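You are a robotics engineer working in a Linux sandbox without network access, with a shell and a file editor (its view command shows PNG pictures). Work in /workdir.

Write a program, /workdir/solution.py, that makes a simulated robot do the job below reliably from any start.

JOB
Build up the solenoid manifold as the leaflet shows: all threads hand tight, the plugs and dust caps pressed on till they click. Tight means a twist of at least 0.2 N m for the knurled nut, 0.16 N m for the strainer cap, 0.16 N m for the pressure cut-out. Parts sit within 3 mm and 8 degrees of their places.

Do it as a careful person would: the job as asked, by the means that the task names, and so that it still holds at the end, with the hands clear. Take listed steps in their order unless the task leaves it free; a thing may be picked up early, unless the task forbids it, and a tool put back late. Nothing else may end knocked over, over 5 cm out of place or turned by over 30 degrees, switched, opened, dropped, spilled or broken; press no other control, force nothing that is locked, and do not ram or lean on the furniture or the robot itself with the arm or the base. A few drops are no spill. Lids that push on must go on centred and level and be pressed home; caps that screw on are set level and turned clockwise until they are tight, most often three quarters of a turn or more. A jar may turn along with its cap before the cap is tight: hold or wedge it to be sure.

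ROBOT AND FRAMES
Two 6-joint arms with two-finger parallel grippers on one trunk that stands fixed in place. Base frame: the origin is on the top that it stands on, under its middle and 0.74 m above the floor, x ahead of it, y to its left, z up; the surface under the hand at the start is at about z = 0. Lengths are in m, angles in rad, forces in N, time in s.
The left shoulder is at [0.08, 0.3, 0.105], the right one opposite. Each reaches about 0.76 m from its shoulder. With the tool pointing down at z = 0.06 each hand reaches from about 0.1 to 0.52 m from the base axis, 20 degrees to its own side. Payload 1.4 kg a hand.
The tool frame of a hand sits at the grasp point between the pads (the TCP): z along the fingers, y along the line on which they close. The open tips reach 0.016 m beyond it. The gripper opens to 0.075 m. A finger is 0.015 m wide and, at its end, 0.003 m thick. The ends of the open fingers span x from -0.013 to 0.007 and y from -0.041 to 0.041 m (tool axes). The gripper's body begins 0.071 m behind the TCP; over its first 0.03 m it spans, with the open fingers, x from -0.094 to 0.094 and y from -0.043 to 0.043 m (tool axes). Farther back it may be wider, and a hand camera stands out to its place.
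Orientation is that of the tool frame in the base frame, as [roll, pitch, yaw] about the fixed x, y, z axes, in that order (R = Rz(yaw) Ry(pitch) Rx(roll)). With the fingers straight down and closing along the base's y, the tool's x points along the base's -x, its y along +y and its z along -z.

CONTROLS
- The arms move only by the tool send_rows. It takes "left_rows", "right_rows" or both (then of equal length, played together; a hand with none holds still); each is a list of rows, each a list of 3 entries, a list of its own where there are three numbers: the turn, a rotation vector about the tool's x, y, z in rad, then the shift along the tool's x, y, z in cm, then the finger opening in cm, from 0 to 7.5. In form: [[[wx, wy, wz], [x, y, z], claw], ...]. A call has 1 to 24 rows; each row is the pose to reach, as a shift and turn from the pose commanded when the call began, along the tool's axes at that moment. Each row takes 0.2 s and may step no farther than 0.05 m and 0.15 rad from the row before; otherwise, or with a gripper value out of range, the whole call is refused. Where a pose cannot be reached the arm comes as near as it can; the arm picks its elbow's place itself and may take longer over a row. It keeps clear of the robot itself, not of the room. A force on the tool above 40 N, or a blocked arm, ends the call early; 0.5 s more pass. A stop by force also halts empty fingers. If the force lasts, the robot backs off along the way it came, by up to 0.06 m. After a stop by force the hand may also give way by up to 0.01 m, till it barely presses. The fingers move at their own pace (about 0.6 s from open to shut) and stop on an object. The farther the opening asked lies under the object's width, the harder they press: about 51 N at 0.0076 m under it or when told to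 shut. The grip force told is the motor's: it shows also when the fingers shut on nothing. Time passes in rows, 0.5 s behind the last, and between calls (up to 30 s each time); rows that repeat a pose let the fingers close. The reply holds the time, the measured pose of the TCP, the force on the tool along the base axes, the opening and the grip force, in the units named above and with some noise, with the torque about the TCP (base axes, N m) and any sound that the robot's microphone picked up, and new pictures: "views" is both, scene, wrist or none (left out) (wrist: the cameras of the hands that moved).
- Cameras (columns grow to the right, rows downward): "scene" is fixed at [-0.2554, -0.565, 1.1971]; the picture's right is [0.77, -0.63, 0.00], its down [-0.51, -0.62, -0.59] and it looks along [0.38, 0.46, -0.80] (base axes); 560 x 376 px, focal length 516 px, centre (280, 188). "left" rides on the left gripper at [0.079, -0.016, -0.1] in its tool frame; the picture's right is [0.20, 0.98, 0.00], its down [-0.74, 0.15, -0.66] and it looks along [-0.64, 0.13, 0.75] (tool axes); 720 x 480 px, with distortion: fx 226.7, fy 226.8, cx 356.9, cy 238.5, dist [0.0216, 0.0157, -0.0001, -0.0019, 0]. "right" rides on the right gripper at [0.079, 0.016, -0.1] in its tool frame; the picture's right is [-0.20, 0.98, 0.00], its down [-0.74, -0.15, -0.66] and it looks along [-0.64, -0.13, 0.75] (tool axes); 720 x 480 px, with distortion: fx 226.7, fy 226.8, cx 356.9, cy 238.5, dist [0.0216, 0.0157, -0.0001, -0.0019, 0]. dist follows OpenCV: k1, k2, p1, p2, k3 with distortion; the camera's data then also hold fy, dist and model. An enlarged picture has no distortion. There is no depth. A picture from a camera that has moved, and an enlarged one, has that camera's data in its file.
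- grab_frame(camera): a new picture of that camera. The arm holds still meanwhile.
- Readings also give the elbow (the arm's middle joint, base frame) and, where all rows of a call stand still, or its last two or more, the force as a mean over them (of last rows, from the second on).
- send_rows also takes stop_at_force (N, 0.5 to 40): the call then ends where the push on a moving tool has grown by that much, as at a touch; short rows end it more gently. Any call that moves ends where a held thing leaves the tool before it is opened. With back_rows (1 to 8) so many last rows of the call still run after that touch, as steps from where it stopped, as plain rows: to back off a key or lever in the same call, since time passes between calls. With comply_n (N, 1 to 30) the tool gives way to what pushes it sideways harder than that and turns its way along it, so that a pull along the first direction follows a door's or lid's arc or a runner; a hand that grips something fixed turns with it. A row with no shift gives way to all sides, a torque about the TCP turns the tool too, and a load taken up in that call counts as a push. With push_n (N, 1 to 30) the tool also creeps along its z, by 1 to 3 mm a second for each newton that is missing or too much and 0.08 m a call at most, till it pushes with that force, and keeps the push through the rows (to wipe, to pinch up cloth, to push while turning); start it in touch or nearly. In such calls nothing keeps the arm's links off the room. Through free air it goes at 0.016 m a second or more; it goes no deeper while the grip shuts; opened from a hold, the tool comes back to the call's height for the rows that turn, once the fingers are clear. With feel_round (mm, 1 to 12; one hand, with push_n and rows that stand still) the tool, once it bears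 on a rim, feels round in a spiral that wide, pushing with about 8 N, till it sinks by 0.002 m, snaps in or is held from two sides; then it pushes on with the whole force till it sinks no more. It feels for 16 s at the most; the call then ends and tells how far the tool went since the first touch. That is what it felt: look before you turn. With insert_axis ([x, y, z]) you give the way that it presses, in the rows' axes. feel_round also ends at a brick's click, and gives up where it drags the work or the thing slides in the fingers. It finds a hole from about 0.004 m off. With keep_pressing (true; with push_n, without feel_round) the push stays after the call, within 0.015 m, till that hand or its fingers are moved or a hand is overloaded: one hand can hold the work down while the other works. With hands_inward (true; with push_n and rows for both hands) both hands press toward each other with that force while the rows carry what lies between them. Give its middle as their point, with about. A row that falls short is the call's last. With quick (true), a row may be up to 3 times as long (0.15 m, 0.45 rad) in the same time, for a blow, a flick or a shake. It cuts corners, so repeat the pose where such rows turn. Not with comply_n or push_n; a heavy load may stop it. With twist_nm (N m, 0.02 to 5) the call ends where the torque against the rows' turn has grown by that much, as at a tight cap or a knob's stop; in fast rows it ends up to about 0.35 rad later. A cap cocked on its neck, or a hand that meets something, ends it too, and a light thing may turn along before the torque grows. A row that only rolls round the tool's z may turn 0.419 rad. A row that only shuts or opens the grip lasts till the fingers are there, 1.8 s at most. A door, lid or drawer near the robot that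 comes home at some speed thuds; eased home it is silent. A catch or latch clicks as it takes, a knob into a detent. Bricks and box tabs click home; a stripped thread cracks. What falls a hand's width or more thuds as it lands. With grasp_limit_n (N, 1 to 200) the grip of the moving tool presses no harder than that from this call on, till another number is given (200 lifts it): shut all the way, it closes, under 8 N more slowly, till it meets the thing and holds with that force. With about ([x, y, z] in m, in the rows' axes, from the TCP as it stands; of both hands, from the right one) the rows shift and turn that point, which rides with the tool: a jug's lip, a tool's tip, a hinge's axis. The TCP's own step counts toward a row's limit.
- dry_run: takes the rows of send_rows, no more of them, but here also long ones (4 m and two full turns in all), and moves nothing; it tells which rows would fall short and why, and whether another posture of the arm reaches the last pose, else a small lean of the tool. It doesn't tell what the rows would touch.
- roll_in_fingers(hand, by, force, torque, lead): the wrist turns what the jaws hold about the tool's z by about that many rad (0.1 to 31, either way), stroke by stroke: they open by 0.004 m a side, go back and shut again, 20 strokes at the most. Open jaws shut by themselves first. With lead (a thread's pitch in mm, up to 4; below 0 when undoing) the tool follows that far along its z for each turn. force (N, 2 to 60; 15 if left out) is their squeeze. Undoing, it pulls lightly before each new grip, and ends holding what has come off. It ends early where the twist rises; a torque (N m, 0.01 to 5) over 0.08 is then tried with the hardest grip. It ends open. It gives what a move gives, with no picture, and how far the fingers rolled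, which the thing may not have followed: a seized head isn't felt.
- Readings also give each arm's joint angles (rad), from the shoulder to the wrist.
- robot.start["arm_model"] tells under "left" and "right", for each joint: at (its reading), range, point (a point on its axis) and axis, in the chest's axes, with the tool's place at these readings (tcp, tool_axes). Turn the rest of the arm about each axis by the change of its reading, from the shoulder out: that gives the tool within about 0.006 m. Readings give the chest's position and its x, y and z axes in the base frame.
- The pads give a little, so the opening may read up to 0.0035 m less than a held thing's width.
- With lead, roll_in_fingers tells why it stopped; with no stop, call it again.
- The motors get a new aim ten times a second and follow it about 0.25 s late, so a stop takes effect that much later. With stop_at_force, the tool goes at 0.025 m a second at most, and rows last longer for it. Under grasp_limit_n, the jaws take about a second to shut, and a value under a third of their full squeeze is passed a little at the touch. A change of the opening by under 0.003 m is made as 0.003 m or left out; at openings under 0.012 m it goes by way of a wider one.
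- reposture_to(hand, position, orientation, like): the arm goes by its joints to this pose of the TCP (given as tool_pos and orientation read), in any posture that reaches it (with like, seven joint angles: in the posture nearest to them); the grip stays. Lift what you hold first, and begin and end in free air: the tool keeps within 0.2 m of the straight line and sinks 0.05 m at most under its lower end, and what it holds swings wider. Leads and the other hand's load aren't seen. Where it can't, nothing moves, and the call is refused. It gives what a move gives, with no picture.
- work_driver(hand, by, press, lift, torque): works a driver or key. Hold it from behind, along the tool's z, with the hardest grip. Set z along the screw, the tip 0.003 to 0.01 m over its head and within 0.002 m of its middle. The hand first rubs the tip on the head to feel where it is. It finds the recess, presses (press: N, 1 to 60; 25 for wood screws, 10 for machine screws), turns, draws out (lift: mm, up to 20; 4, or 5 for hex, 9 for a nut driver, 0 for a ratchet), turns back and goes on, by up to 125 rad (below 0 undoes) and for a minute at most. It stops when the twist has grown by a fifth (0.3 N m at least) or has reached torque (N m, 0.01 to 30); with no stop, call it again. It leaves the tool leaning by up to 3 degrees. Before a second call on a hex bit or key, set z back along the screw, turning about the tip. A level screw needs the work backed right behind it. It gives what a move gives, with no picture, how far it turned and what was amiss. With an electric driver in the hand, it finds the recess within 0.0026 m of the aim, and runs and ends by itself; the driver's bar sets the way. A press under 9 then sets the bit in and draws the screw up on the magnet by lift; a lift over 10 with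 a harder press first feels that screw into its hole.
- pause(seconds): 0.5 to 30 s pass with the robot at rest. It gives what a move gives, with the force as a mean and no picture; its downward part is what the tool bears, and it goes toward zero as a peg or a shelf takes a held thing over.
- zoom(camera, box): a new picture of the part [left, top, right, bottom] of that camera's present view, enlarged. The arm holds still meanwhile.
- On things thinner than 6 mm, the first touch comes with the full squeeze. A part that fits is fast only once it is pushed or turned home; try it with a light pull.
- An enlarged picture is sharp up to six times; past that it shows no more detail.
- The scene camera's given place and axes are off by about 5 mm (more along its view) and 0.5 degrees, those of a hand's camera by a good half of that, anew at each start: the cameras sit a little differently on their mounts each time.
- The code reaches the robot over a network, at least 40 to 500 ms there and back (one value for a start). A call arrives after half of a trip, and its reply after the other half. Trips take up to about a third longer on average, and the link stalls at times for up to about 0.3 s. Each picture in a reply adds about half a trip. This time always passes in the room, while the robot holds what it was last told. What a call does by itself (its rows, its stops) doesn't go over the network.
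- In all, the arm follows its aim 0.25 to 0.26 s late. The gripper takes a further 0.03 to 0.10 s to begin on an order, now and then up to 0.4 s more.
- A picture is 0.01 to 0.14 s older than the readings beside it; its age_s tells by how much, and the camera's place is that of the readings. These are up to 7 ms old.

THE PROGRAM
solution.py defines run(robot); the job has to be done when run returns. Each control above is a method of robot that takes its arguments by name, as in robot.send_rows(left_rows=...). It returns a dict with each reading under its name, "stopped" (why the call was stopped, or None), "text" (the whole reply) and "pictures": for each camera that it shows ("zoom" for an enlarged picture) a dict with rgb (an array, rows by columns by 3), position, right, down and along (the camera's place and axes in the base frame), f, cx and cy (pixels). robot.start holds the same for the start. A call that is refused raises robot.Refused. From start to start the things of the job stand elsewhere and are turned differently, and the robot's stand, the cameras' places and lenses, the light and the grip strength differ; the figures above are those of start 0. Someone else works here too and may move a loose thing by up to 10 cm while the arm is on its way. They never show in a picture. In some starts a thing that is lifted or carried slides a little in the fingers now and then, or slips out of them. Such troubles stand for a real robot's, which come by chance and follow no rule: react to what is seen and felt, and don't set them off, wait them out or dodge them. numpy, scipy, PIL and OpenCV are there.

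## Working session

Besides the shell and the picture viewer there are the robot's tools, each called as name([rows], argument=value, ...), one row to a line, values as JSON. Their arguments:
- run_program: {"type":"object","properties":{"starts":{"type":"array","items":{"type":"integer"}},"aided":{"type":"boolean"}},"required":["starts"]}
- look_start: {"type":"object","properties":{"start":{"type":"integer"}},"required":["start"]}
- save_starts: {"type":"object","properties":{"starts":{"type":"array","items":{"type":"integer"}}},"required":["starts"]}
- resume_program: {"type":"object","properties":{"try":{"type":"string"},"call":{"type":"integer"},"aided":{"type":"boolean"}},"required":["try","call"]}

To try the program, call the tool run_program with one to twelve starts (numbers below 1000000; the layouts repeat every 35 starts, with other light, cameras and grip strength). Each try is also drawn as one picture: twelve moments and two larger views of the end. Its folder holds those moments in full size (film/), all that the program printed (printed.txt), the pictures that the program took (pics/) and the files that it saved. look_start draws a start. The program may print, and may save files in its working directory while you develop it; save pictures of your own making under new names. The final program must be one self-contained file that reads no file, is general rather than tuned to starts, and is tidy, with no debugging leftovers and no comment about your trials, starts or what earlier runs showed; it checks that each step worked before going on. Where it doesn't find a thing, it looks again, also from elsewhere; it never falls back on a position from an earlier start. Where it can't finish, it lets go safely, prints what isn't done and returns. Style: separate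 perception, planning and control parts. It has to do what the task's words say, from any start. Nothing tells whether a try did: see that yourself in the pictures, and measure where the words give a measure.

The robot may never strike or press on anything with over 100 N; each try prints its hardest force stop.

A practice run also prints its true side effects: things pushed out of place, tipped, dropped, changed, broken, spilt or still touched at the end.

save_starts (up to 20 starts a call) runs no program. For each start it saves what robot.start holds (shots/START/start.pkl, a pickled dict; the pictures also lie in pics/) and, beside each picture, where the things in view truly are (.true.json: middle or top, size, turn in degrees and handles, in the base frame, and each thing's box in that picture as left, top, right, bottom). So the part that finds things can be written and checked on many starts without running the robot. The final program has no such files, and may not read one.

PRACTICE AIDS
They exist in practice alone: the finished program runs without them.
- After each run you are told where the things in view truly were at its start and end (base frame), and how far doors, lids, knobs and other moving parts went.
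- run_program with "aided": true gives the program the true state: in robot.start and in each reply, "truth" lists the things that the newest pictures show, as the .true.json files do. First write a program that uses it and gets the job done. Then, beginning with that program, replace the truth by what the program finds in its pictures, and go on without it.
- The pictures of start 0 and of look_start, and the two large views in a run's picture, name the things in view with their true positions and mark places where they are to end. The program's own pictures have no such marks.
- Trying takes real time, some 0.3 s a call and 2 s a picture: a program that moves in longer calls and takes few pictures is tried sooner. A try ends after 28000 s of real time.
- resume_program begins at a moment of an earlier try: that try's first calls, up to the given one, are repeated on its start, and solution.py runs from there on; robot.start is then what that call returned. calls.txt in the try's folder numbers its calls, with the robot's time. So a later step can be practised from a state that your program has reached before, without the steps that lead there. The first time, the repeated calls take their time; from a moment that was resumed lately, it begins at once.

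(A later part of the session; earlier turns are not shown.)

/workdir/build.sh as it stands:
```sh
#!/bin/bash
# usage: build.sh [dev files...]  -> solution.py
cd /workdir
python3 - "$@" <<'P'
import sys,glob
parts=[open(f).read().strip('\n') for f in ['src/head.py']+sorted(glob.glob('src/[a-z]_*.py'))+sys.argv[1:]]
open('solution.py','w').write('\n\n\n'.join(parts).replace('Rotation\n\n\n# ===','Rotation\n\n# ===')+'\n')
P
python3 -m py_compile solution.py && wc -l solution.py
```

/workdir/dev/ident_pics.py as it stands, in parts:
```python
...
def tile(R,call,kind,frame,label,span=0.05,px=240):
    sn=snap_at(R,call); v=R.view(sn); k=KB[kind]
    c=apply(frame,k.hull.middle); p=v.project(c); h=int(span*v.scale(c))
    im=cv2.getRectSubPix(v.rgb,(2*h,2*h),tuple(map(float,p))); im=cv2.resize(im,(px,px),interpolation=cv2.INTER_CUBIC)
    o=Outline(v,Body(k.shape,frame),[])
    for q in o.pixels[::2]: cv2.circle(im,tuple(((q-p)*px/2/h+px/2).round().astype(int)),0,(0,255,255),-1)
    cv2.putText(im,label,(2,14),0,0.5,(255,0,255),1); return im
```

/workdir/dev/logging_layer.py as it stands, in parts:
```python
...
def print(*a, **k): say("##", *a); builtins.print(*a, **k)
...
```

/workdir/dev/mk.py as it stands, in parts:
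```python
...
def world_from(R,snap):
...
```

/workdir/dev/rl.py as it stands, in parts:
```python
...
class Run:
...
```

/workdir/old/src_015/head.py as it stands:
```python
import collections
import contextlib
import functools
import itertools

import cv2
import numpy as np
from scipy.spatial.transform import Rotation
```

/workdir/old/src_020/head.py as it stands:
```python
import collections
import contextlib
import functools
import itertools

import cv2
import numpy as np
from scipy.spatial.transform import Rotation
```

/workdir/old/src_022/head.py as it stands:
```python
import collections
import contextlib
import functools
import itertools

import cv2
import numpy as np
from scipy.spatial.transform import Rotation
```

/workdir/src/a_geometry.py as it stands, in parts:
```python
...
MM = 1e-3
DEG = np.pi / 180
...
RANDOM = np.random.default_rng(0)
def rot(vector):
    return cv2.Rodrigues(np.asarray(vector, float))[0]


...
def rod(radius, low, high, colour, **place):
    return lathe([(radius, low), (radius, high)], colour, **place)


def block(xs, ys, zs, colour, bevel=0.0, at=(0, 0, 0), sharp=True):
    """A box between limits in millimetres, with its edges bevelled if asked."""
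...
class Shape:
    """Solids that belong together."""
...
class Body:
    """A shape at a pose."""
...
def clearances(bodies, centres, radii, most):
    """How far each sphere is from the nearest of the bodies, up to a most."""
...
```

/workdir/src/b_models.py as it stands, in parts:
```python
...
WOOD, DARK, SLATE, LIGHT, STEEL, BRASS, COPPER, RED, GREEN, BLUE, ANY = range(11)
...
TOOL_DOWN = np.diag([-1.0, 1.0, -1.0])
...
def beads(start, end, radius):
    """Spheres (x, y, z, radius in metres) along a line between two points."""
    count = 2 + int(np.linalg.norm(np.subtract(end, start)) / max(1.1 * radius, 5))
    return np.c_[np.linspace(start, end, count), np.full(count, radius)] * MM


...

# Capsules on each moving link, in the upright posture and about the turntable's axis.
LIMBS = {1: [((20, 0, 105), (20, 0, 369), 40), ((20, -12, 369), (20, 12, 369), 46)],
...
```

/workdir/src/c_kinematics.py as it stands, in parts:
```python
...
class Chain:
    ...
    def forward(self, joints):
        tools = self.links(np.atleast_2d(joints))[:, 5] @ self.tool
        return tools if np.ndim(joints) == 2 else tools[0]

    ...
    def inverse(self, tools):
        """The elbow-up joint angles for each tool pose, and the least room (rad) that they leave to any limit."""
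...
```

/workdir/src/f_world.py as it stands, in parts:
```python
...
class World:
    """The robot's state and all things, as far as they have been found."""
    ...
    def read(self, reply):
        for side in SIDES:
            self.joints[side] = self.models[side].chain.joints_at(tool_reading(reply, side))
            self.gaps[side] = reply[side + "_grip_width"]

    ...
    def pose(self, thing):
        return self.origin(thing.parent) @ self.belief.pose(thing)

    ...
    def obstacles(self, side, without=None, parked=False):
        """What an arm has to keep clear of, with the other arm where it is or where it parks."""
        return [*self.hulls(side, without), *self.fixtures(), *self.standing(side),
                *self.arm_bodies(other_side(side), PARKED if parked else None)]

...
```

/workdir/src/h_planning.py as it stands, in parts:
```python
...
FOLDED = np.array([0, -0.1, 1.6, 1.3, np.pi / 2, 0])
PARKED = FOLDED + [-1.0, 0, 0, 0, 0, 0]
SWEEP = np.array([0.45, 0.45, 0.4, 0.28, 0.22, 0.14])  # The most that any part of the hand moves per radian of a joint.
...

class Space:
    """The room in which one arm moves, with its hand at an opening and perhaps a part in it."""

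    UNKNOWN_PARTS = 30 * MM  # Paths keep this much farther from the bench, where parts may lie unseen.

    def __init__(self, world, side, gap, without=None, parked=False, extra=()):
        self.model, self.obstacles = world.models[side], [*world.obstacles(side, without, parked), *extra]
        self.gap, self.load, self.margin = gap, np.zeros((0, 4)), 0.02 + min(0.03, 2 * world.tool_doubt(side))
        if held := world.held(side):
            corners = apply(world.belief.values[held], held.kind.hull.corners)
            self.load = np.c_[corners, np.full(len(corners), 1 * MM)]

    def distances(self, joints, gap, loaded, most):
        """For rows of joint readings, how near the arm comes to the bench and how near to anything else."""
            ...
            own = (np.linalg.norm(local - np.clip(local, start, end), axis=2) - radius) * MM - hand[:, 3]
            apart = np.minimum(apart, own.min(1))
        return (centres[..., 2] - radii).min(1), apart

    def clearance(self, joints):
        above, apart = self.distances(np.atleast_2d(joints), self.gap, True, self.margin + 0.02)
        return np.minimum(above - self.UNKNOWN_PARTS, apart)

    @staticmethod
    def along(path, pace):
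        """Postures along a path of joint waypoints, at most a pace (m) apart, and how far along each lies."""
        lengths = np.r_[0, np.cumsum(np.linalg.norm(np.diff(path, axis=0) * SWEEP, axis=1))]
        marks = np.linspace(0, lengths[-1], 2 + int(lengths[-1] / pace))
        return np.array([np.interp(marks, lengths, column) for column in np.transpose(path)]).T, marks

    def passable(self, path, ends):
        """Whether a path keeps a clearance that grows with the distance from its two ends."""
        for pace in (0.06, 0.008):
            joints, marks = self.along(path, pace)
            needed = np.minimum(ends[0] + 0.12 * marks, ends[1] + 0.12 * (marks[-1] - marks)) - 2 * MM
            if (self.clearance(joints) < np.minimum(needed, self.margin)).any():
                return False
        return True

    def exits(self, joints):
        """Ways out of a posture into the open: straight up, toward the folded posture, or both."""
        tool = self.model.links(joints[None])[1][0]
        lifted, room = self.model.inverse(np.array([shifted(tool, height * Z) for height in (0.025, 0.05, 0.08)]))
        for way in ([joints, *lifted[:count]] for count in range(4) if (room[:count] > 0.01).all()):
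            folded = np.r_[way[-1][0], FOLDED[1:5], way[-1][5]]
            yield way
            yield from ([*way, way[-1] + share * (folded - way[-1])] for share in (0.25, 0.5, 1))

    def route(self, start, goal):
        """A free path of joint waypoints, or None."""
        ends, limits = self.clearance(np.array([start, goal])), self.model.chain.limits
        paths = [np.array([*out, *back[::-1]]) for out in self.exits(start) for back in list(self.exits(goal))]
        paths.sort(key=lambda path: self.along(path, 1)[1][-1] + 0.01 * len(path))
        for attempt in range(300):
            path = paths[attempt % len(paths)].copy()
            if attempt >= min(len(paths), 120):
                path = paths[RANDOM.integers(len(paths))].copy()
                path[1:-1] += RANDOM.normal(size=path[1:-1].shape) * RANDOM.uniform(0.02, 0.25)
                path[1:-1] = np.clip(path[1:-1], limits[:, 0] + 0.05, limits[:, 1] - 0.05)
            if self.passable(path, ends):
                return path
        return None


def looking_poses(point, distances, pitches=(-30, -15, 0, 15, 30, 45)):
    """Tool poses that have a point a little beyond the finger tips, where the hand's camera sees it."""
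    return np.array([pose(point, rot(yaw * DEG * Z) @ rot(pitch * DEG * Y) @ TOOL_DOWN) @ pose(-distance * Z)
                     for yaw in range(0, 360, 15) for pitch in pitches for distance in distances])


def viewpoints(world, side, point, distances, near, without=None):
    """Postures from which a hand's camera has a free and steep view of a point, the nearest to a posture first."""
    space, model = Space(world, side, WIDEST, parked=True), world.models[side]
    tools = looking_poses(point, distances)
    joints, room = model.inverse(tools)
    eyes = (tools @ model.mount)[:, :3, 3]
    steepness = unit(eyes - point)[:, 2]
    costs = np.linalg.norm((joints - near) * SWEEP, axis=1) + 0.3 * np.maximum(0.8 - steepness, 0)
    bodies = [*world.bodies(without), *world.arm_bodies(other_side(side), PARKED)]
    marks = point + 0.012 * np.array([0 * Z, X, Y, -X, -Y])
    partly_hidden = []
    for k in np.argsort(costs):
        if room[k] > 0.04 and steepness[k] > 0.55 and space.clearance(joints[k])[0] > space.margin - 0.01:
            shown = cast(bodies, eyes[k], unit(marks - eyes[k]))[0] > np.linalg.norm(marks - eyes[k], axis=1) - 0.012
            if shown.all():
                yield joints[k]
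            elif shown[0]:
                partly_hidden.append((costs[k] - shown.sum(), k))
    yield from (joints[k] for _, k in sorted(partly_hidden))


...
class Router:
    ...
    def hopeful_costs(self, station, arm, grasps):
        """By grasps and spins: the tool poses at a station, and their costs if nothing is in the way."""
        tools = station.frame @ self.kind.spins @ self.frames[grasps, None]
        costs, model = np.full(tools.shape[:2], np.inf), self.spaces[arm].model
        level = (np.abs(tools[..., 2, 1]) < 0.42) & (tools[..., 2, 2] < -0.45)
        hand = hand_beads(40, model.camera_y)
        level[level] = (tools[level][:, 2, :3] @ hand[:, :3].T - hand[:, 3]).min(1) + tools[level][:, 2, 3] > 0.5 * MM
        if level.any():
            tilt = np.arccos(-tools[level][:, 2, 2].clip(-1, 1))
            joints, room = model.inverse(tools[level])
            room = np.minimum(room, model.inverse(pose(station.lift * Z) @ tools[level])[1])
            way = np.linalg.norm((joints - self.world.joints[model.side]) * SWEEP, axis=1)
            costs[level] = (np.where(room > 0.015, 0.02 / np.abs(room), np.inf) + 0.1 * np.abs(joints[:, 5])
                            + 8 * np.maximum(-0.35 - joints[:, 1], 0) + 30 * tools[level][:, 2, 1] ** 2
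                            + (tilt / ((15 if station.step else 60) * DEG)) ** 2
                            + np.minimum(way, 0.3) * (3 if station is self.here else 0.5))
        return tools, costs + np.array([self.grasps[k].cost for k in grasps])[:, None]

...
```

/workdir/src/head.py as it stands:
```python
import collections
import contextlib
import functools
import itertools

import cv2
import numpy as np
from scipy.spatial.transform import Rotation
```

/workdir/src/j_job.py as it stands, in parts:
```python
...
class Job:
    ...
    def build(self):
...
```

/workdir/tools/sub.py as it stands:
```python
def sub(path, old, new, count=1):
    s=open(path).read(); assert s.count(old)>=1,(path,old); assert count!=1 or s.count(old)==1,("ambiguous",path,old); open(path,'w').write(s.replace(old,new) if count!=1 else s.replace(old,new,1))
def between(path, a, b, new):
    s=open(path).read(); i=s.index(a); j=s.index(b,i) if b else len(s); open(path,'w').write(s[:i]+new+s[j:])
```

```bash
cd /workdir && cat > dev/seg.sh <<'E'
#!/bin/bash
# seg.sh run start step [pattern] [width]
awk "/#### step $3 /{a=1} a{print} a&&/#### done/{exit}" /workdir/runs/$1_start$2/log.txt | grep -E "${4:-==|TROUBLE|plan}" | sed 's/ < do < build.*//; s/{.grasp_limit_n.: \([0-9]*\)}/G\1/; s/  */ /g' | cut -c1-${5:-150}
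E
chmod +x dev/seg.sh; dev/seg.sh 027 0 3 | head -40; dev/seg.sh 027 12 5 | head -30;  dev/seg.sh 027 13 17 | head -24
```

```text
== clear coil plug [356.4 44.7 20.5] 175s
 plan coil plug cpu 18.2 r(0.358 0.033) t-25 o3 c4.1
== inspect coil plug [356.4 44.7 20.5] 175s
 plan coil plug cpu 18.6 r(0.359 0.036) t-20 o3 c4.2
== grasp coil plug [356. 43.2 20.5] 213s
 plan coil plug cpu 1.8 r(0.390 -0.127) t-18 o9 c0.3
== carry coil plug [355.1 41.7 63.3] 250s
== set_down coil plug [ 395.9 -126. 59.5] 262s
 plan blue dust cap cpu 1.1 r(-0.011 -0.107) t0 o9 c1.2 | r(0.375 0.013) t0 o4 c1.0
== inspect blue dust cap [ -10.9 -106.7 8. ] 271s
 plan blue dust cap cpu 0.1 r(-0.013 -0.105) t0 o9 c0.7 | r(0.374 0.013) t0 o4 c1.0
== grasp blue dust cap [ -12.7 -104.9 8. ] 283s
 plan blue dust cap cpu 0.0 r(0.374 0.013) t0 o4 c1.0
== carry blue dust cap [ -12.1 -103.5 50.8] 299s
!! TROUBLE there is no free way < travel < carry < bring
 plan blue dust cap cpu 0.0 r(0.374 0.013) t0 o4 c1.0
== carry blue dust cap [ -12.1 -103.5 50.8] 303s
!! TROUBLE there is no free way < travel < carry < bring
== clear blue dust cap [ -12.1 -103.5 50.8] 303s
 plan blue dust cap cpu 0.5 r(0.081 -0.102) t0 o9 c0.3
== carry blue dust cap [ -12.1 -103.5 50.8] 306s
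!! TROUBLE there is no free way < travel < carry < bring < clear < empty_hands
 plan blue dust cap cpu 0.5 r(0.081 -0.102) t0 o9 c0.3
== carry blue dust cap [ -12.1 -103.5 50.8] 309s
!! TROUBLE there is no free way < travel < carry < bring < clear < empty_hands
 plan blue dust cap cpu 0.5 r(0.081 -0.102) t0 o9 c0.4
== carry blue dust cap [ -12.1 -103.5 50.8] 312s
!! TROUBLE there is no free way < travel < carry < bring < clear < empty_hands
 plan blue dust cap cpu 0.5 r(0.081 -0.102) t0 o9 c0.4
== carry blue dust cap [ -12.1 -103.5 50.8] 315s
!! TROUBLE there is no free way < travel < carry < bring < clear < empty_hands
 plan blue dust cap cpu 0.5 r(0.081 -0.102) t0 o9 c0.4
== carry blue dust cap [ -12.1 -103.5 50.8] 318s
!! TROUBLE there is no free way < travel < carry < bring < clear < empty_hands
 plan blue dust cap cpu 0.5 r(0.081 -0.102) t0 o9 c0.4
== carry blue dust cap [ -12.1 -103.5 50.8] 321s
!! TROUBLE there is no free way < travel < carry < bring < clear < empty_hands
 plan blue dust cap cpu 0.0 r(0.374 0.013) t0 o4 c1.0
== carry blue dust cap [ -12.1 -103.5 50.8] 324s
== fit_on blue dust cap [372.1 15.3 88.8] 338s
 plan pressure cut-out cpu 1.8 l(0.154 -0.135) t-45 o9 c1.6 | l(0.130 -0.058) t45 o9 c1.0 | l(0.123 -0.060) t0 o9 c0.3 | l(0.364 0.127) t0 o4 c1.1 s2.
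== inspect pressure cut-out [ 157.4 -150.9 13.4] 432s
 plan pressure cut-out cpu 1.6 l(0.152 -0.135) t-44 o9 c1.4 | l(0.130 -0.058) t45 o9 c1.0 | l(0.123 -0.060) t0 o9 c0.2 | l(0.364 0.127) t0 o4 c1.1 s2.
== grasp pressure cut-out [ 155.5 -150.6 13.4] 439s
 plan pressure cut-out cpu 1.5 l(0.095 0.110) t44 o9 c0.9 | l(0.102 0.108) t0 o9 c0.2 | l(0.364 0.127) t0 o4 c1.1 s2.7
== carry pressure cut-out [ 155.2 -147.1 48.5] 457s
!! TROUBLE there is no free way < travel < carry < bring
 plan pressure cut-out cpu 1.6 l(0.095 0.110) t44 o9 c0.9 | l(0.102 0.108) t0 o9 c0.2 | l(0.364 0.127) t0 o4 c1.1 s2.7
== carry pressure cut-out [ 155.2 -147.1 48.5] 461s
!! TROUBLE there is no free way < travel < carry < bring
== clear pressure cut-out [ 155.2 -147.1 48.5] 461s
 plan pressure cut-out cpu 1.5 l(0.179 -0.163) t44 o9 c1.1
== carry pressure cut-out [ 155.2 -147.1 48.5] 465s
== set_down pressure cut-out [ 184.3 -164.3 67.8] 472s
!! TROUBLE the arm fell short < send < follow < glide < set_down < bring < clear < empty_hands
 plan pressure cut-out cpu 1.6 l(0.179 -0.163) t44 o9 c0.9
== carry pressure cut-out [ 186.3 -163.9 27.1] 479s
!! TROUBLE the arm fell short < send < travel < carry < bring < clear < empty_hands
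 plan pressure cut-out cpu 1.5 l(0.129 -0.098) t44 o9 c1.0
== carry pressure cut-out [ 186.3 -163.9 27.1] 482s
== set_down pressure cut-out [ 122.9 -103.7 68.8] 494s
 plan pressure cut-out cpu 0.0 l(0.123 -0.102) t0 o9 c1.0 | l(0.364 0.127) t0 o4 c1.1 s2.7
== inspect pressure cut-out [ 123. -102. 23.] 501s
 plan pressure cut-out cpu 0.0 l(0.120 -0.102) t0 o9 c0.5 | l(0.364 0.127) t0 o4 c1.1 s2.7
== grasp pressure cut-out [ 119.6 -101.8 23. ] 503s
 plan pressure cut-out cpu 0.0 l(0.364 0.127) t0 o4 c1.1 s2.7
== carry pressure cut-out [ 119.2 -101.5 66.4] 519s
== fit_on pressure cut-out [365.5 126.7 115.6] 523s
!! TROUBLE stopped in row 20 (left hand): the torque grew by the amount asked; the commanded pose is now the me < send < follow < stroke < screw < fit
== looks_seated pressure cut-out [364.3 127.3 88. ] 635s
 plan coil plug cpu 3.0 l(0.133 -0.104) t-7 o5 c1.8 | l(0.075 -0.123) t-7 o9 c0.8 | r(0.070 -0.123) t37 o9 c1.2 | r(0.203 0.185) t-52 o9 c1.3 | l(0.21
== inspect coil plug [ 131.9 -109.8 12.5] 3529s
 plan coil plug cpu 2.8 l(0.134 -0.102) t-7 o3 c1.6 | l(0.075 -0.123) t-7 o9 c0.8 | r(0.070 -0.123) t37 o9 c1.2 | r(0.203 0.185) t-52 o9 c1.3 | l(0.21
== grasp coil plug [ 132.5 -107.8 12.5] 3537s
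 plan coil plug cpu 2.2 l(0.074 -0.123) t-7 o9 c0.5 | r(0.070 -0.123) t37 o9 c1.2 | r(0.203 0.185) t-52 o9 c1.3 | l(0.213 0.189) t0 o9 c0.3 | l(0.324 
== carry coil plug [ 133.3 -106.6 49. ] 3559s
== set_down coil plug [ 81.2 -123. 59.1] 3566s
 plan coil plug cpu 2.2 r(0.070 -0.123) t37 o9 c1.9 | r(0.203 0.185) t-52 o9 c1.3 | l(0.213 0.189) t0 o9 c0.3 | l(0.324 0.205) t0 o4 c0.8
== inspect coil plug [ 81. -123. 12.5] 3577s
 plan coil plug cpu 2.3 r(0.071 -0.123) t37 o9 c1.5 | r(0.203 0.185) t-52 o9 c1.3 | l(0.213 0.189) t0 o9 c0.3 | l(0.324 0.205) t0 o4 c0.8
== grasp coil plug [ 81.7 -123.2 12.5] 3598s
 plan coil plug cpu 2.1 r(0.203 0.186) t-52 o9 c1.0 | l(0.213 0.189) t0 o9 c0.3 | l(0.324 0.205) t0 o4 c0.8
== carry coil plug [ 78.8 -122.9 55. ] 3617s
!! TROUBLE there is no free way < travel < carry < bring
 plan coil plug cpu 2.1 r(0.203 0.186) t-52 o9 c1.0 | l(0.213 0.189) t0 o9 c0.3 | l(0.324 0.205) t0 o4 c0.8
== carry coil plug [ 78.8 -122.9 55. ] 3622s
!! TROUBLE there is no free way < travel < carry < bring
== clear coil plug [ 78.8 -122.9 55. ] 3622s
 plan coil plug cpu 2.0 r(0.075 -0.127) t-52 o9 c1.2
== carry coil plug [ 78.8 -122.9 55. ] 3628s
!! TROUBLE there is no free way < travel < carry < bring < clear < empty_hands
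 plan coil plug cpu 2.0 r(0.075 -0.127) t-52 o9 c1.2
== carry coil plug [ 78.8 -122.9 55. ] 3632s
== set_down coil plug [ 81.2 -122.3 64.6] 3642s
```

```bash
cd /workdir && cat > /tmp/e.py <<'E'
exec(open('/workdir/tools/sub.py').read())
h='src/h_planning.py'
between(h,"    def passable(self, path, ends):","    def exits(",'''    def passable(self, path, ends, rooms, growth):
        """Whether a path keeps a clearance that grows, from the room at two end postures, with the distance from them."""
        for pace in (0.06, 0.008):
            joints = self.along(path, pace)[0]
            needed = (rooms + growth * swept(joints[:, None] - ends)).min(1) - 2 * MM
            if (self.clearance(joints) < np.minimum(needed, self.margin)).any():
                return False
        return True

''')
between(h,"    def route(self, start, goal):","def looking_poses(",'''    def route(self, start, goal):
        """A free path of joint waypoints, or None."""
        ends = np.array([start, goal])
        passable = functools.partial(self.passable, ends=ends, rooms=self.clearance(ends))
        paths = [np.array([*out, *back[::-1]]) for out in self.exits(start) for back in list(self.exits(goal))]
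        for path in sorted(paths, key=lambda path: swept(np.diff(path, axis=0)).sum() + 0.01 * len(path))[:150]:
            if passable(path, growth=0.12):
                return path
        for growth in (0.08, 0.02):
            if path := self.explore(start, goal, functools.partial(passable, growth=growth)):
                return path
        return None

    def explore(self, start, goal, passable):
        """Grows a tree of free steps from either end until the two meet, and cuts the corners of that path."""
        trees, (low, high) = ([[start]], [[goal]]), (self.model.chain.limits + [0.03, -0.03]).T

        def nearest(tree, posture):
            return tree[swept(np.array([way[-1] for way in tree]) - posture).argmin()]

        for turn in range(700):
            tree, other = trees[turn % 2], trees[1 - turn % 2]
            centre = tree[RANDOM.integers(len(tree))][-1]
            aim = centre + RANDOM.random() ** 2 * (RANDOM.random() * (FOLDED - centre) + RANDOM.normal(size=6) * 0.1 / SWEEP)
            way = nearest(tree, aim)
            ahead = np.clip(way[-1] + (aim - way[-1]) * min(1, 0.08 / swept(aim - way[-1])), low, high)
            if passable([way[-1], ahead]):
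                tree.append([*way, ahead])
                if passable([ahead, nearest(other, ahead)[-1]]):
                    rest, path = (tree[-1] + nearest(other, ahead)[::-1])[::-1 if turn % 2 else 1][1:], [start]
                    while rest:
                        far = next(k for k in range(len(rest))[::-1] if not k or passable([path[-1], rest[k]]))
                        rest, path = rest[far + 1:], [*path, rest[far]]
                    return path
        return None


''')
sub(h,'''class Space:
''','''def swept(turns):
    """About how far (m) the hand moves when the joints turn by these angles."""
    return np.linalg.norm(turns * SWEEP, axis=-1)


def guard_distances(world, tools):
    """How far, at each of the tool poses, the hand stays outside the zones that the robot guards round its feet."""
    centres = GUARDED_BEADS[:, :3] @ tools[:, :3, :3].transpose(0, 2, 1) + tools[:, None, :3, 3]
    zones = [Body(GUARDED, model.foot) for model in world.models.values()]
    apart = clearances(zones, centres.reshape(-1, 3), np.tile(GUARDED_BEADS[:, 3], len(tools)), 0.04)
    return apart.reshape(len(tools), -1).min(1)


class Space:
''')
sub(h,"        self.model, self.obstacles = world.models[side], [*world.obstacles(side, without, parked), *extra]\n","        self.world, self.model = world, world.models[side]\n        self.obstacles = [*world.obstacles(side, without, parked), *extra]\n")
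between(h,"    def clearance(self, joints):","    @staticmethod",'''    def clearance(self, joints):
        """The room that rows of postures leave for travelling."""
        above, apart = self.distances(joints, self.gap, True, self.margin + 0.02)
        guarded = guard_distances(self.world, self.model.chain.forward(joints)) + self.margin - 15 * MM
        return np.min([above - self.UNKNOWN_PARTS, apart, guarded], axis=0)

''')
sub(h,"space.clearance(joints[k])[0]","space.clearance(joints[[k]])[0]")
sub(h,"np.cumsum(np.linalg.norm(np.diff(path, axis=0) * SWEEP, axis=1))","np.cumsum(swept(np.diff(path, axis=0)))")
sub(h,"np.linalg.norm((joints - near) * SWEEP, axis=1)","swept(joints - near)")
sub(h,"            way = np.linalg.norm((joints - self.world.joints[model.side]) * SWEEP, axis=1)\n","            way = swept(joints - self.world.joints[model.side])\n")
sub(h,"""                            + (tilt / ((15""","""                            + 1.5 * np.maximum(joints[:, 0] - 1.2, 0)
                            + 3 * (1 - guard_distances(self.world, tools[level]) / 0.04) ** 2
                            + (tilt / ((15""")
m='src/b_models.py'
sub(m,"# Capsules on each moving link","""# The zone round each foot from which the robot itself holds back these spheres on a hand.
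GUARDED = Shape([block((-96, 36), (-110, 110), (0, 60), ANY), rod(60, 0, 160, ANY, sides=12)])
GUARDED_BEADS = np.concatenate([beads((83, 0, -108), (85, 0, -114), 20),
                                *[beads((x, 50 * side, -60), (-5, 28 * side, 0), 18) for x in (-70, -5) for side in (-1, 1)]])

# Capsules on each moving link""")
E
python3 /tmp/e.py; ./build.sh dev/logging_layer.py; cat dev/lib2.py; cat > /tmp/b.py <<'E'
exec(open('/workdir/dev/mk.py').read())
import time
st,o=pickle.load(open('runs/028_start0/selfcol.pkl','rb')); o+=pickle.load(open('runs/028_start1/selfcol.pkl','rb'))[1]
keep=np.array(['its end' not in d[3] for d in o])
T,J,bad,ap,short=[a[keep] for a in pickle.load(open('/tmp/sc.pkl','rb'))]
w=World(st); d=guard_distances(w,T)/MM; print(len(GUARDED_BEADS))
for lo,hi in ((-999,-10),(-10,-5),(-5,0),(0,5),(5,10),(10,20),(20,39),(39,999)): k=(d>lo)&(d<=hi)&(ap>0.003); print(lo,k.sum(),bad[k].mean().round(2))
b,g=pickle.load(open('/tmp/bg.pkl','rb')); print((guard_distances(w,np.array([x[3] for x in b]))/MM).round()); print(np.sort(guard_distances(w,np.array([x[3] for x in g]))/MM)[:200:10].round())
R=Run('027_start0'); w=world_from(R,R.rec['snaps'][70]); w.joints['left']=PARKED
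rng=np.random.default_rng(0); sp=Space(w,'right',0.03); n=0; res=[]
goal=sp.model.inverse(pose((0.374,0.013,0.13),rot(0.8*Z)@TOOL_DOWN)[None])[0][0]
while n<40:
    t=pose((rng.uniform(-0.05,0.2),rng.uniform(-0.2,0.2),0.065),rot(rng.uniform(0,6.3)*Z)@rot(rng.uniform(-50,50)*DEG*Y*(rng.random()<0.7))@TOOL_DOWN); j,r=sp.model.inverse(t[None])
    if r[0]<0.02 or not 0.001<sp.distances(j,0.03,False,0.05)[1][0]<0.012 or sp.clearance(j)[0]<0: continue
    n+=1; t0=time.time(); p=sp.route(j[0],goal); res.append('%s/%.1fs'%(None if p is None else '%d,%.1f'%(len(p),swept(np.diff(p,axis=0)).sum()),time.time()-t0))
print(res)
E
python3 /tmp/b.py
```

```text
2612 solution.py
import sys,pickle,time,json,glob,os
sys.path.insert(0,'/workdir/tools')
from mont import mont
for _f in ['src/head.py']+sorted(glob.glob('src/[a-z]_*.py',root_dir='/workdir')): exec(compile(open('/workdir/'+_f).read(),_f,'exec'))
exec(open('/workdir/dev/ba1.py').read())
24
-999 142 0.83
-10 43 0.49
-5 57 0.35
0 62 0.26
5 56 0.05
10 125 0.07
20 257 0.04
39 1074 0.02
[  6.   4.   4.   5.   5.   2. -25. -25.  40.  40.  40.  22.   7.   6.  10.   7.   8.  13.  11.  16.  14. -17.  -0.   2.   4.   3.  -1.  -1.   2.   3.]
[-25. -18. -16. -15. -14. -13. -12.  -9.  -7.  -5.  -4.  -4.  -3.  -1.  -1.   0.   1.   2.   3.   4.]
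['4,0.7/0.1s', '2,1.0/0.1s', '3,1.0/0.1s', '3,0.6/0.1s', '2,1.3/0.1s', '2,1.1/0.1s', '2,1.1/0.1s', '5,0.9/0.2s', '3,1.1/0.1s', '3,1.0/0.2s', '4,0.6/0.1s', '4,0.7/0.1s', '2,0.9/0.1s', '3,0.9/0.1s', '4,1.0/0.2s', '3,0.8/0.1s', '2,1.2/0.1s', '3,0.9/0.1s', 'None/12.9s', '4,0.8/0.2s', '3,0.5/0.1s', '4,1.0/2.1s', '6,1.6/5.7s', '4,0.7/0.1s', '3,0.6/0.1s', '3,0.9/0.1s', '5,1.3/1.5s', '4,1.2/1.1s', '3,0.8/0.1s', 'None/12.0s', '2,1.0/0.1s', '3,1.2/0.5s', '2,1.2/0.1s', '3,1.2/1.1s', '3,1.3/0.2s', '5,1.3/0.5s', '4,1.3/0.2s', '4,0.9/0.1s', 'None/12.9s', 'None/12.2s']
```

```bash
cd /workdir && ls && wc -l src/*.py && cat build.sh && ls runs | tail -20 && nproc && df -h . | tail -1
```

```text
__pycache__
build.sh
dev
old
pics
runs
shots
solution.py
src
start0
tools
   222 src/a_geometry.py
   240 src/b_models.py
    79 src/c_kinematics.py
   256 src/d_vision.py
   136 src/e_belief.py
   298 src/f_world.py
   194 src/g_finder.py
   378 src/h_planning.py
     9 src/head.py
   282 src/i_control.py
   413 src/j_job.py
  2507 total
#!/bin/bash
# usage: build.sh [dev files...]  -> solution.py
cd /workdir
python3 - "$@" <<'P'
import sys,glob
parts=[open(f).read().strip('\n') for f in ['src/head.py']+sorted(glob.glob('src/[a-z]_*.py'))+sys.argv[1:]]
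open('solution.py','w').write('\n\n\n'.join(parts).replace('Rotation\n\n\n# ===','Rotation\n\n# ===')+'\n')
P
python3 -m py_compile solution.py && wc -l solution.py
024_start9
025_start7
026_start0
026_start13
026_start2
026_start8
027_start0
027_start1
027_start12
027_start13
027_start2
027_start3
027_start4
027_start5
027_start6
027_start7
027_start8
027_start9
028_start0
028_start1
2
/dev/vda        252G  4.4G   77G   6% /
```

```bash
cd /workdir && cat src/j_job.py
```

```text
# =====================================================================================================================
# The job: looking round, handling the parts, and the order of work
# =====================================================================================================================


class Scout:
    """Takes the cameras to where they see what is needed."""

    NEAR, FAR = (0.06, 0.09, 0.12), (0.14, 0.18, 0.22)

    def __init__(self, robot, world):
        self.robot, self.world, self.eyes = robot, world, Eyes(robot, world)
        self.finder = Finder(self.eyes)
        self.arms = {side: Arm(robot, world, side) for side in SIDES}

    def park(self, *sides):
        for side in sides:
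            if np.abs(self.arms[side].joints - PARKED).max() > 0.1:
                self.arms[side].travel(PARKED)

    def arm(self, side):
        """An arm to work with, once the other is out of its way."""
        self.park(other_side(side))
        return self.arms[side]

    def look_with(self, side, point, distances, near, without=None):
        """Brings an empty hand's camera to where it sees a point; tells whether there is such a place."""
        for joints in itertools.islice(viewpoints(self.world, side, point, distances, near, without), 4):
            with contextlib.suppress(Trouble):
                self.arm(side).travel(joints, WIDEST)
                return True
        return False

    def look_at(self, point, distances, without=None, span=None, roll=0.0):
        """A picture of a point, or None, from the nearer hand that can get there; roll asks for another side."""
        for side in sorted(SIDES, key=lambda side: np.linalg.norm(point[:2] - self.world.models[side].chain.base)):
            near = self.arms[side].joints.copy()
            near[5] -= np.copysign(roll, near[5])
            if self.look_with(side, point, distances, near, without):
                return self.eyes.take(side, point if span else None, span)
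        return None

    def prepare(self):
        """Finds the manifold and the leaflet, learns the arms' errors from them, and looks for the parts."""
        world, eyes = self.world, self.eyes
        for view in self.overviews():
            if eyes.find_manifold(view):
                eyes.find_leaflet(view)
                break
        else:
            raise Trouble("the manifold is not to be found")
        self.park(*SIDES)
        if not world.leaflet.parent:
            eyes.find_leaflet(eyes.take("scene"))
        eyes.measure_thing(eyes.take("scene", world.frame(world.manifold)[:3, 3], 0.5), world.manifold)
        for side in SIDES:
            self.calibrate(side)
        self.search(lambda: not world.missing())

    def overviews(self):
        yield self.eyes.adopt("scene", self.robot.start["pictures"]["scene"])
        self.park(*SIDES)
        yield self.eyes.take("scene")
        for side in SIDES:
            self.arm(side).travel(FOLDED - [0, 0.1, 0.3, 0, 0, 0])
            yield self.eyes.take(side)

    def calibrate(self, side):
        world, eyes = self.world, self.eyes
        for x, distances, roll in ((0, (0.2, 0.25, 0.3), 0), (-0.06, (0.1, 0.15, 0.2, 0.3), 1.2),
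                                   (0.06, (0.1, 0.15, 0.2, 0.3), -1.2)):
            point = apply(world.frame(world.manifold), (x, 0, 0.04))
            if self.look_with(side, point, distances, np.r_[self.arms[side].joints[0], FOLDED[1:5], roll], world.manifold):
                view = eyes.take(side)
                eyes.measure_fingers(view)
                eyes.measure_thing(view, world.manifold, retries=10)

    def search(self, content, thorough=False):
        """Looks for the missing parts from one place after another, until content() says that it may stop."""
        for views, perched in self.sweeps(thorough):
            self.finder.detect(list(filter(None, views)), perched)
            if content():
                break

    def sweeps(self, thorough):
        """Views of where parts were last, of the whole bench, of what that left hidden, and of all from close by."""
        world, finder = self.world, self.finder
        places = [part.last_place for part in world.missing() if part.last_place is not None]
        centre = places[-1] if places else world.frame(world.manifold)[:3, 3]
        finder.restart()
        for place in places:
            yield [self.look_at(place, self.FAR)], False
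        self.park(*SIDES)
        yield self.eyes.tiles("scene", 3), False
        for spot in itertools.islice(finder.spots(centre), 16):
            yield [self.look_at(spot, self.FAR)], False
        if thorough:
            for part in world.loose(centre):
                world.lose(part)
            finder.restart()
            for spot in itertools.islice(finder.spots(centre), 60):
                yield [self.look_at(spot, self.NEAR)], True

    def inspect(self, part, hold=None):
        """Measures a loose part and its neighbours from close by, if it can with the hand that is to take it."""
        world, middle = self.world, self.world.middle(part)
        if hold and self.look_with(hold.side, middle, self.NEAR, self.arms[hold.side].joints_for(hold.tool)[0], part):
            view = self.eyes.take(hold.side, middle, 0.2)
        else:
            view = self.look_at(middle, self.NEAR + self.FAR, part, 0.2)
        if view and not self.finder.confirm(view, part):
            raise Trouble(f"the {part.kind.name} is not where it was")
        for other in world.loose(middle, 0.08) if view else ():
            if other is not part:
                self.finder.check(view, other)
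        if view and world.missing():
            self.finder.detect([view])

    def sight_held(self, side, part, step):
        """Measures how a part sits in the hand, and how it lies to a step's seat; tells whether it was seen."""
        world, eyes = self.world, self.eyes
        view = eyes.take(side, world.middle(part), 0.18)
        if step:
            eyes.measure_thing(view, world.manifold)
            if step.base and world.mounted(step.base):
                eyes.measure_thing(view, world.mounted(step.base))
        return self.finder.confirm_held(view, part)

    def looks_seated(self, side, part):
        """Whether a part that was just put on is as low as it should be; one that is not there is trouble."""
        world, step, view = self.world, part.step, self.eyes.take(side, self.world.middle(part), 0.2)
        if not self.finder.confirm_mounted(view, part):
            view = self.look_at(world.middle(part), self.NEAR, part, 0.2, roll=1.5) or view
            if not self.finder.confirm_mounted(view, part) and self.finder.absent(view, part):
                world.lose(part)
                raise Trouble(f"the {part.kind.name} did not stay on its seat")
        doubt = np.sqrt(world.belief.spread(world.belief.pose(part))[2, 2])
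        return world.belief.values[part][2, 3] < (step.seat + 2.5) * MM + 2 * doubt

    def review(self):
        """Looks over the finished manifold; an outer part that is plainly gone counts as missing."""
        world = self.world
        for x in (HOUSING, 0, NIPPLE):
            view = self.look_at(apply(world.frame(world.manifold), np.array([x, 0, 120]) * MM), self.NEAR, span=0.3)
            if view and self.eyes.measure_thing(view, world.manifold):
                for part in world.parts:
                    if part.step and part.step.method != "slide":
                        self.finder.check(view, part)


class Handler:
    """Moves parts about, one grasp, carry or set-down at a time, and plans anew after each."""

    def __init__(self, scout):
        self.scout, self.world, self.eyes, self.arms = scout, scout.world, scout.eyes, scout.arms
        self.failed_holds = []

    @contextlib.contextmanager
    def trying(self, hold):
        """The arm for a hold, which is noted if it leads to trouble."""
        try:
            yield self.scout.arm(hold.side)
        except Trouble:
            self.failed_holds.append(hold)
            raise

    def next_hold(self, part, step):
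        holds = Router(self.world, part, self.failed_holds).plan(step)
        if not holds and self.failed_holds:
            holds = Router(self.world, part).plan(step)
        if not holds:
            if step:
                self.make_room(part, step)
            raise Trouble(f"no hand can get at the {part.kind.name} and bring it to its place")
        return holds[0]

    def bring(self, part, step):
        """Makes one move toward a step's seat or, with no step, a free place; gives the hold once the part is there."""
        hold = self.next_hold(part, step)
        if part.parent == "bench":
            self.scout.inspect(part, hold)
            hold = self.next_hold(part, step)
            self.grasp(part, hold)
            self.arms[hold.side].rise(HOVER)
            return None
        if part.parent == "manifold":
            self.grasp(part, hold)
        elif not self.carry(part, hold):
            return None
        elif not hold.station.step:
            self.set_down(part, hold)
        return hold if hold.station.step is step else None

    def grasp(self, part, hold):
        """Comes down on a part, with a last look from just over it, and grips it."""
        world, lift = self.world, hold.station.lift

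        def aim(height):
            return shifted(world.frame(part) @ hold.spin @ hold.grasp.frame, height * Z)

        with self.trying(hold) as arm:
            top = apply(world.frame(part), part.kind.hull.corners)[:, 2].max()
            clear = np.clip(top + 7 * MM - apply(aim(0), TIP * Z)[2], 15 * MM, lift)
            arm.travel(arm.joints_for(aim(lift))[0], hold.opening)
            for height in (lift, clear):
                planned = world.middle(part)
                self.scout.finder.check(self.eyes.take(arm.side, planned, 0.17), part)
                if part.parent is None or np.linalg.norm(world.middle(part) - planned) > 6 * MM:
                    raise Trouble(f"the {part.kind.name} has moved")
                arm.settle(aim(clear), 1.5 * MM, tries=2)
            try:
                arm.settle(aim(3 * MM), 1.5 * MM, 0.008, 1)
                if arm.tool[2, 3] > aim(7 * MM)[2, 3]:
                    raise Trouble(f"the fingers do not get down beside the {part.kind.name}")
                arm.settle(aim(0), 0.7 * MM, 0.004, 2)
                arm.grip(part.kind.squeeze, part.kind.narrowest)
                if not arm.holds(hold.grasp.width):
                    raise Trouble(f"the {part.kind.name} was not gripped well")
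            except Trouble:
                arm.release(hold.opening)
                arm.rise(lift)
                raise
            world.attach(part, hold)

    def carry(self, part, hold):
        """Takes a held part to over a station; tells whether it still sits in the hand as planned."""
        world, step = self.world, hold.station.step
        with self.trying(hold) as arm:
            arm.travel(arm.joints_for(shifted(hold.tool, hold.station.lift * Z))[0])
            if step:
                self.eyes.measure_thing(self.eyes.take(arm.side), world.manifold, retries=4)
                if step.base and world.mounted(step.base):
                    world.mount(world.mounted(step.base), step.base, 1 * MM)
            if not self.scout.sight_held(arm.side, part, step) and step and len(self.failed_holds) < 2:
                raise Trouble(f"the {part.kind.name} is not to be seen in the hand")
        return world.sits_as(part, hold.grasp)

    def set_down(self, part, hold):
        frame = hold.station.frame
        tool = frame @ hold.spin @ inv(self.world.belief.values[part])
        with self.trying(hold) as arm:
            arm.settle(shifted(tool, 6 * MM * Z), 1.2 * MM, 0.008, 2)
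            if arm.tool[2, 3] > tool[2, 3] + 11 * MM:
                arm.rise(HOVER)
                raise Trouble(f"something lies where the {part.kind.name} was to go")
            arm.glide(shifted(tool, -2 * MM * Z), 0.003)
            arm.release(hold.opening)
            frame = shifted(frame, -self.scout.finder.hovering(part.kind, frame) * Z)
            self.world.put(part, "bench", frame, resting_spread(frame, part.kind, 3 * MM, 5 * DEG))
            arm.rise(HOVER)

    def fit_on(self, part, hold):
        """Puts a held part on its seat, fastens it and lets go; tells whether it felt or sounded home."""
        step = hold.station.step
        with self.trying(hold) as arm:
            seating = Seating(arm, part, hold)
            fresh = seating.height > step.mouth + 3
            try:
                if fresh:
                    seating.hover(6, 1 * MM)
                    self.scout.sight_held(arm.side, part, step)
                    seating.hover(3, 0.5 * MM)
                    seating.lower(max(step.mouth - 6, step.rest))
                    self.scout.sight_held(arm.side, part, step)
                    if step.method == "slide" and seating.height > step.mouth - 2:
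                        raise Trouble(f"the {part.kind.name} was pushed up between the fingers")
                seating.lower(step.rest)
            except Trouble:
                arm.rise(max(step.mouth + 10 - seating.height, 5) * MM)
                raise
            try:
                home = step.method == "slide" or (seating.screw(fresh) if step.method == "screw" else seating.press())
            finally:
                seating.leave()
            return home or (step.method == "press" and seating.poke())

    def take_stock(self):
        """Notices a part that has left a hand, and looks for what has newly gone missing."""
        world = self.world
        for side, arm in self.arms.items():
            if part := world.held(side):
                arm.grip(part.kind.squeeze, part.kind.narrowest)
                if arm.holds(part.grasp.width):
                    return
                world.lose(part)
        long_gone = sum(part.last_place is None for part in world.missing())
        if len(world.missing()) > long_gone:
            self.scout.search(lambda: len(world.missing()) <= long_gone)
            for part in world.missing():
                part.last_place = None

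    def clear(self, part):
        """Takes a part to a free place on the bench."""
        for _ in range(6):
            with contextlib.suppress(Trouble):
                self.take_stock()
                if part.parent is None or self.bring(part, None):
                    return

    def empty_hands(self):
        for part in filter(None, map(self.world.held, SIDES)):
            self.clear(part)

    def make_room(self, part, step):
        """For a part that cannot be brought to its seat: looks closer, then moves away what lies next to either."""
        world = self.world
        self.empty_hands()
        if part.parent == "bench":
            self.scout.inspect(part)
        if part.parent and not Router(world, part).plan(step):
            for other in world.loose(world.middle(part), 0.1) + world.loose(world.seat(step, 0)[:3, 3], 0.1):
                if other is not part and Router(world, other).best_hold(0):
                    self.clear(other)
                    break

    def clear_ahead(self, step):
        """Moves away loose parts near a step's seat that the parts which go on before them would wall in."""
        world = self.world
        for part in world.loose(world.seat(step, 0)[:3, 3], 0.11):
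            last = max(number for number, other in enumerate(STEPS) if other.kind is part.kind)
            coming = [Body(other.kind.hull, world.seat(other, other.seat))
                      for other in STEPS[:last] if not world.mounted(other)]
            if part.parent == "bench" and coming:
                now, later = Router(world, part).pick_up(), Router(world, part, extra=coming).best_hold(0)
                if now and (not later or later.cost > now.cost + 1):
                    self.clear(part)


class Job:
    """Takes the steps in their order, makes sure of each, and makes good what goes wrong."""

    MOVES, FITTINGS = 24, 4  # The most moves, good and bad, that one part gets, and the most tries at fastening it.

    def __init__(self, robot):
        self.world = World(robot.start)
        self.scout = Scout(robot, self.world)
        self.handler, self.unconfirmed = Handler(self.scout), []

    def build(self):
        self.scout.prepare()
        for _ in range(2):
            for step in STEPS:
                if not self.world.mounted(step) and not self.do(step):
                    self.unconfirmed.append(step)
            self.scout.review()
            if all(map(self.world.mounted, STEPS)):
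                break

    def do(self, step):
        """Puts one part on; tells whether it is known to be home."""
        handler, part, felt, troubles = self.handler, None, [], []
        handler.failed_holds = []
        handler.clear_ahead(step)
        for _ in range(self.MOVES):
            part = self.choose(step, part)
            try:
                if hold := handler.bring(part, step):
                    felt.append(handler.fit_on(part, hold))
                    if sum(felt) > (0 if self.scout.looks_seated(hold.side, part) else 1):
                        return True
                    if len(felt) >= self.FITTINGS:
                        break
            except Trouble as trouble:
                troubles.append(trouble)
                felt = felt if self.world.mounted(step) else []
                if len(troubles) % 2 == 0:
                    handler.empty_hands()
        if not self.world.mounted(step):
            raise troubles[-1] if troubles else Trouble(f"the {step.kind.name} did not reach its seat")
        return False

    def choose(self, step, last):
        """The part to go on with: one that is in a hand, on the seat or was last handled, else the nearest of its kind."""
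        world = self.world

        def stock():
            parts = [*map(world.held, SIDES), world.mounted(step), last, *world.loose(world.seat(step, 0)[:3, 3])]
            return [part for part in parts if part and part.parent and part.kind is step.kind]

        with contextlib.suppress(Trouble):
            self.handler.take_stock()
        if any(part and part.kind is not step.kind for part in map(world.held, SIDES)):
            raise Trouble("a part cannot be put down")
        if not stock():
            self.scout.search(stock, thorough=True)
        if not stock():
            raise Trouble(f"no {step.kind.name} is to be found")
        return stock()[0]

    def finish(self):
        """Puts down what is still held, takes the hands away and tells what is not done."""
        self.handler.empty_hands()
        for side, arm in self.scout.arms.items():
            with contextlib.suppress(Trouble):
                if part := self.world.held(side):
                    arm.release(WIDEST)
                    self.world.lose(part)
                self.scout.park(side)
        for number, step in enumerate(STEPS, 1):
            if not self.world.mounted(step):
                print(f"Not done: part {number}, the {step.kind.name}.")
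            elif step in self.unconfirmed:
                print(f"Not known to be home: part {number}, the {step.kind.name}.")


def run(robot):
    job = Job(robot)
    try:
        job.build()
    except Trouble as trouble:
        print(f"Gave up: {trouble}.")
    finally:
        job.finish()
```

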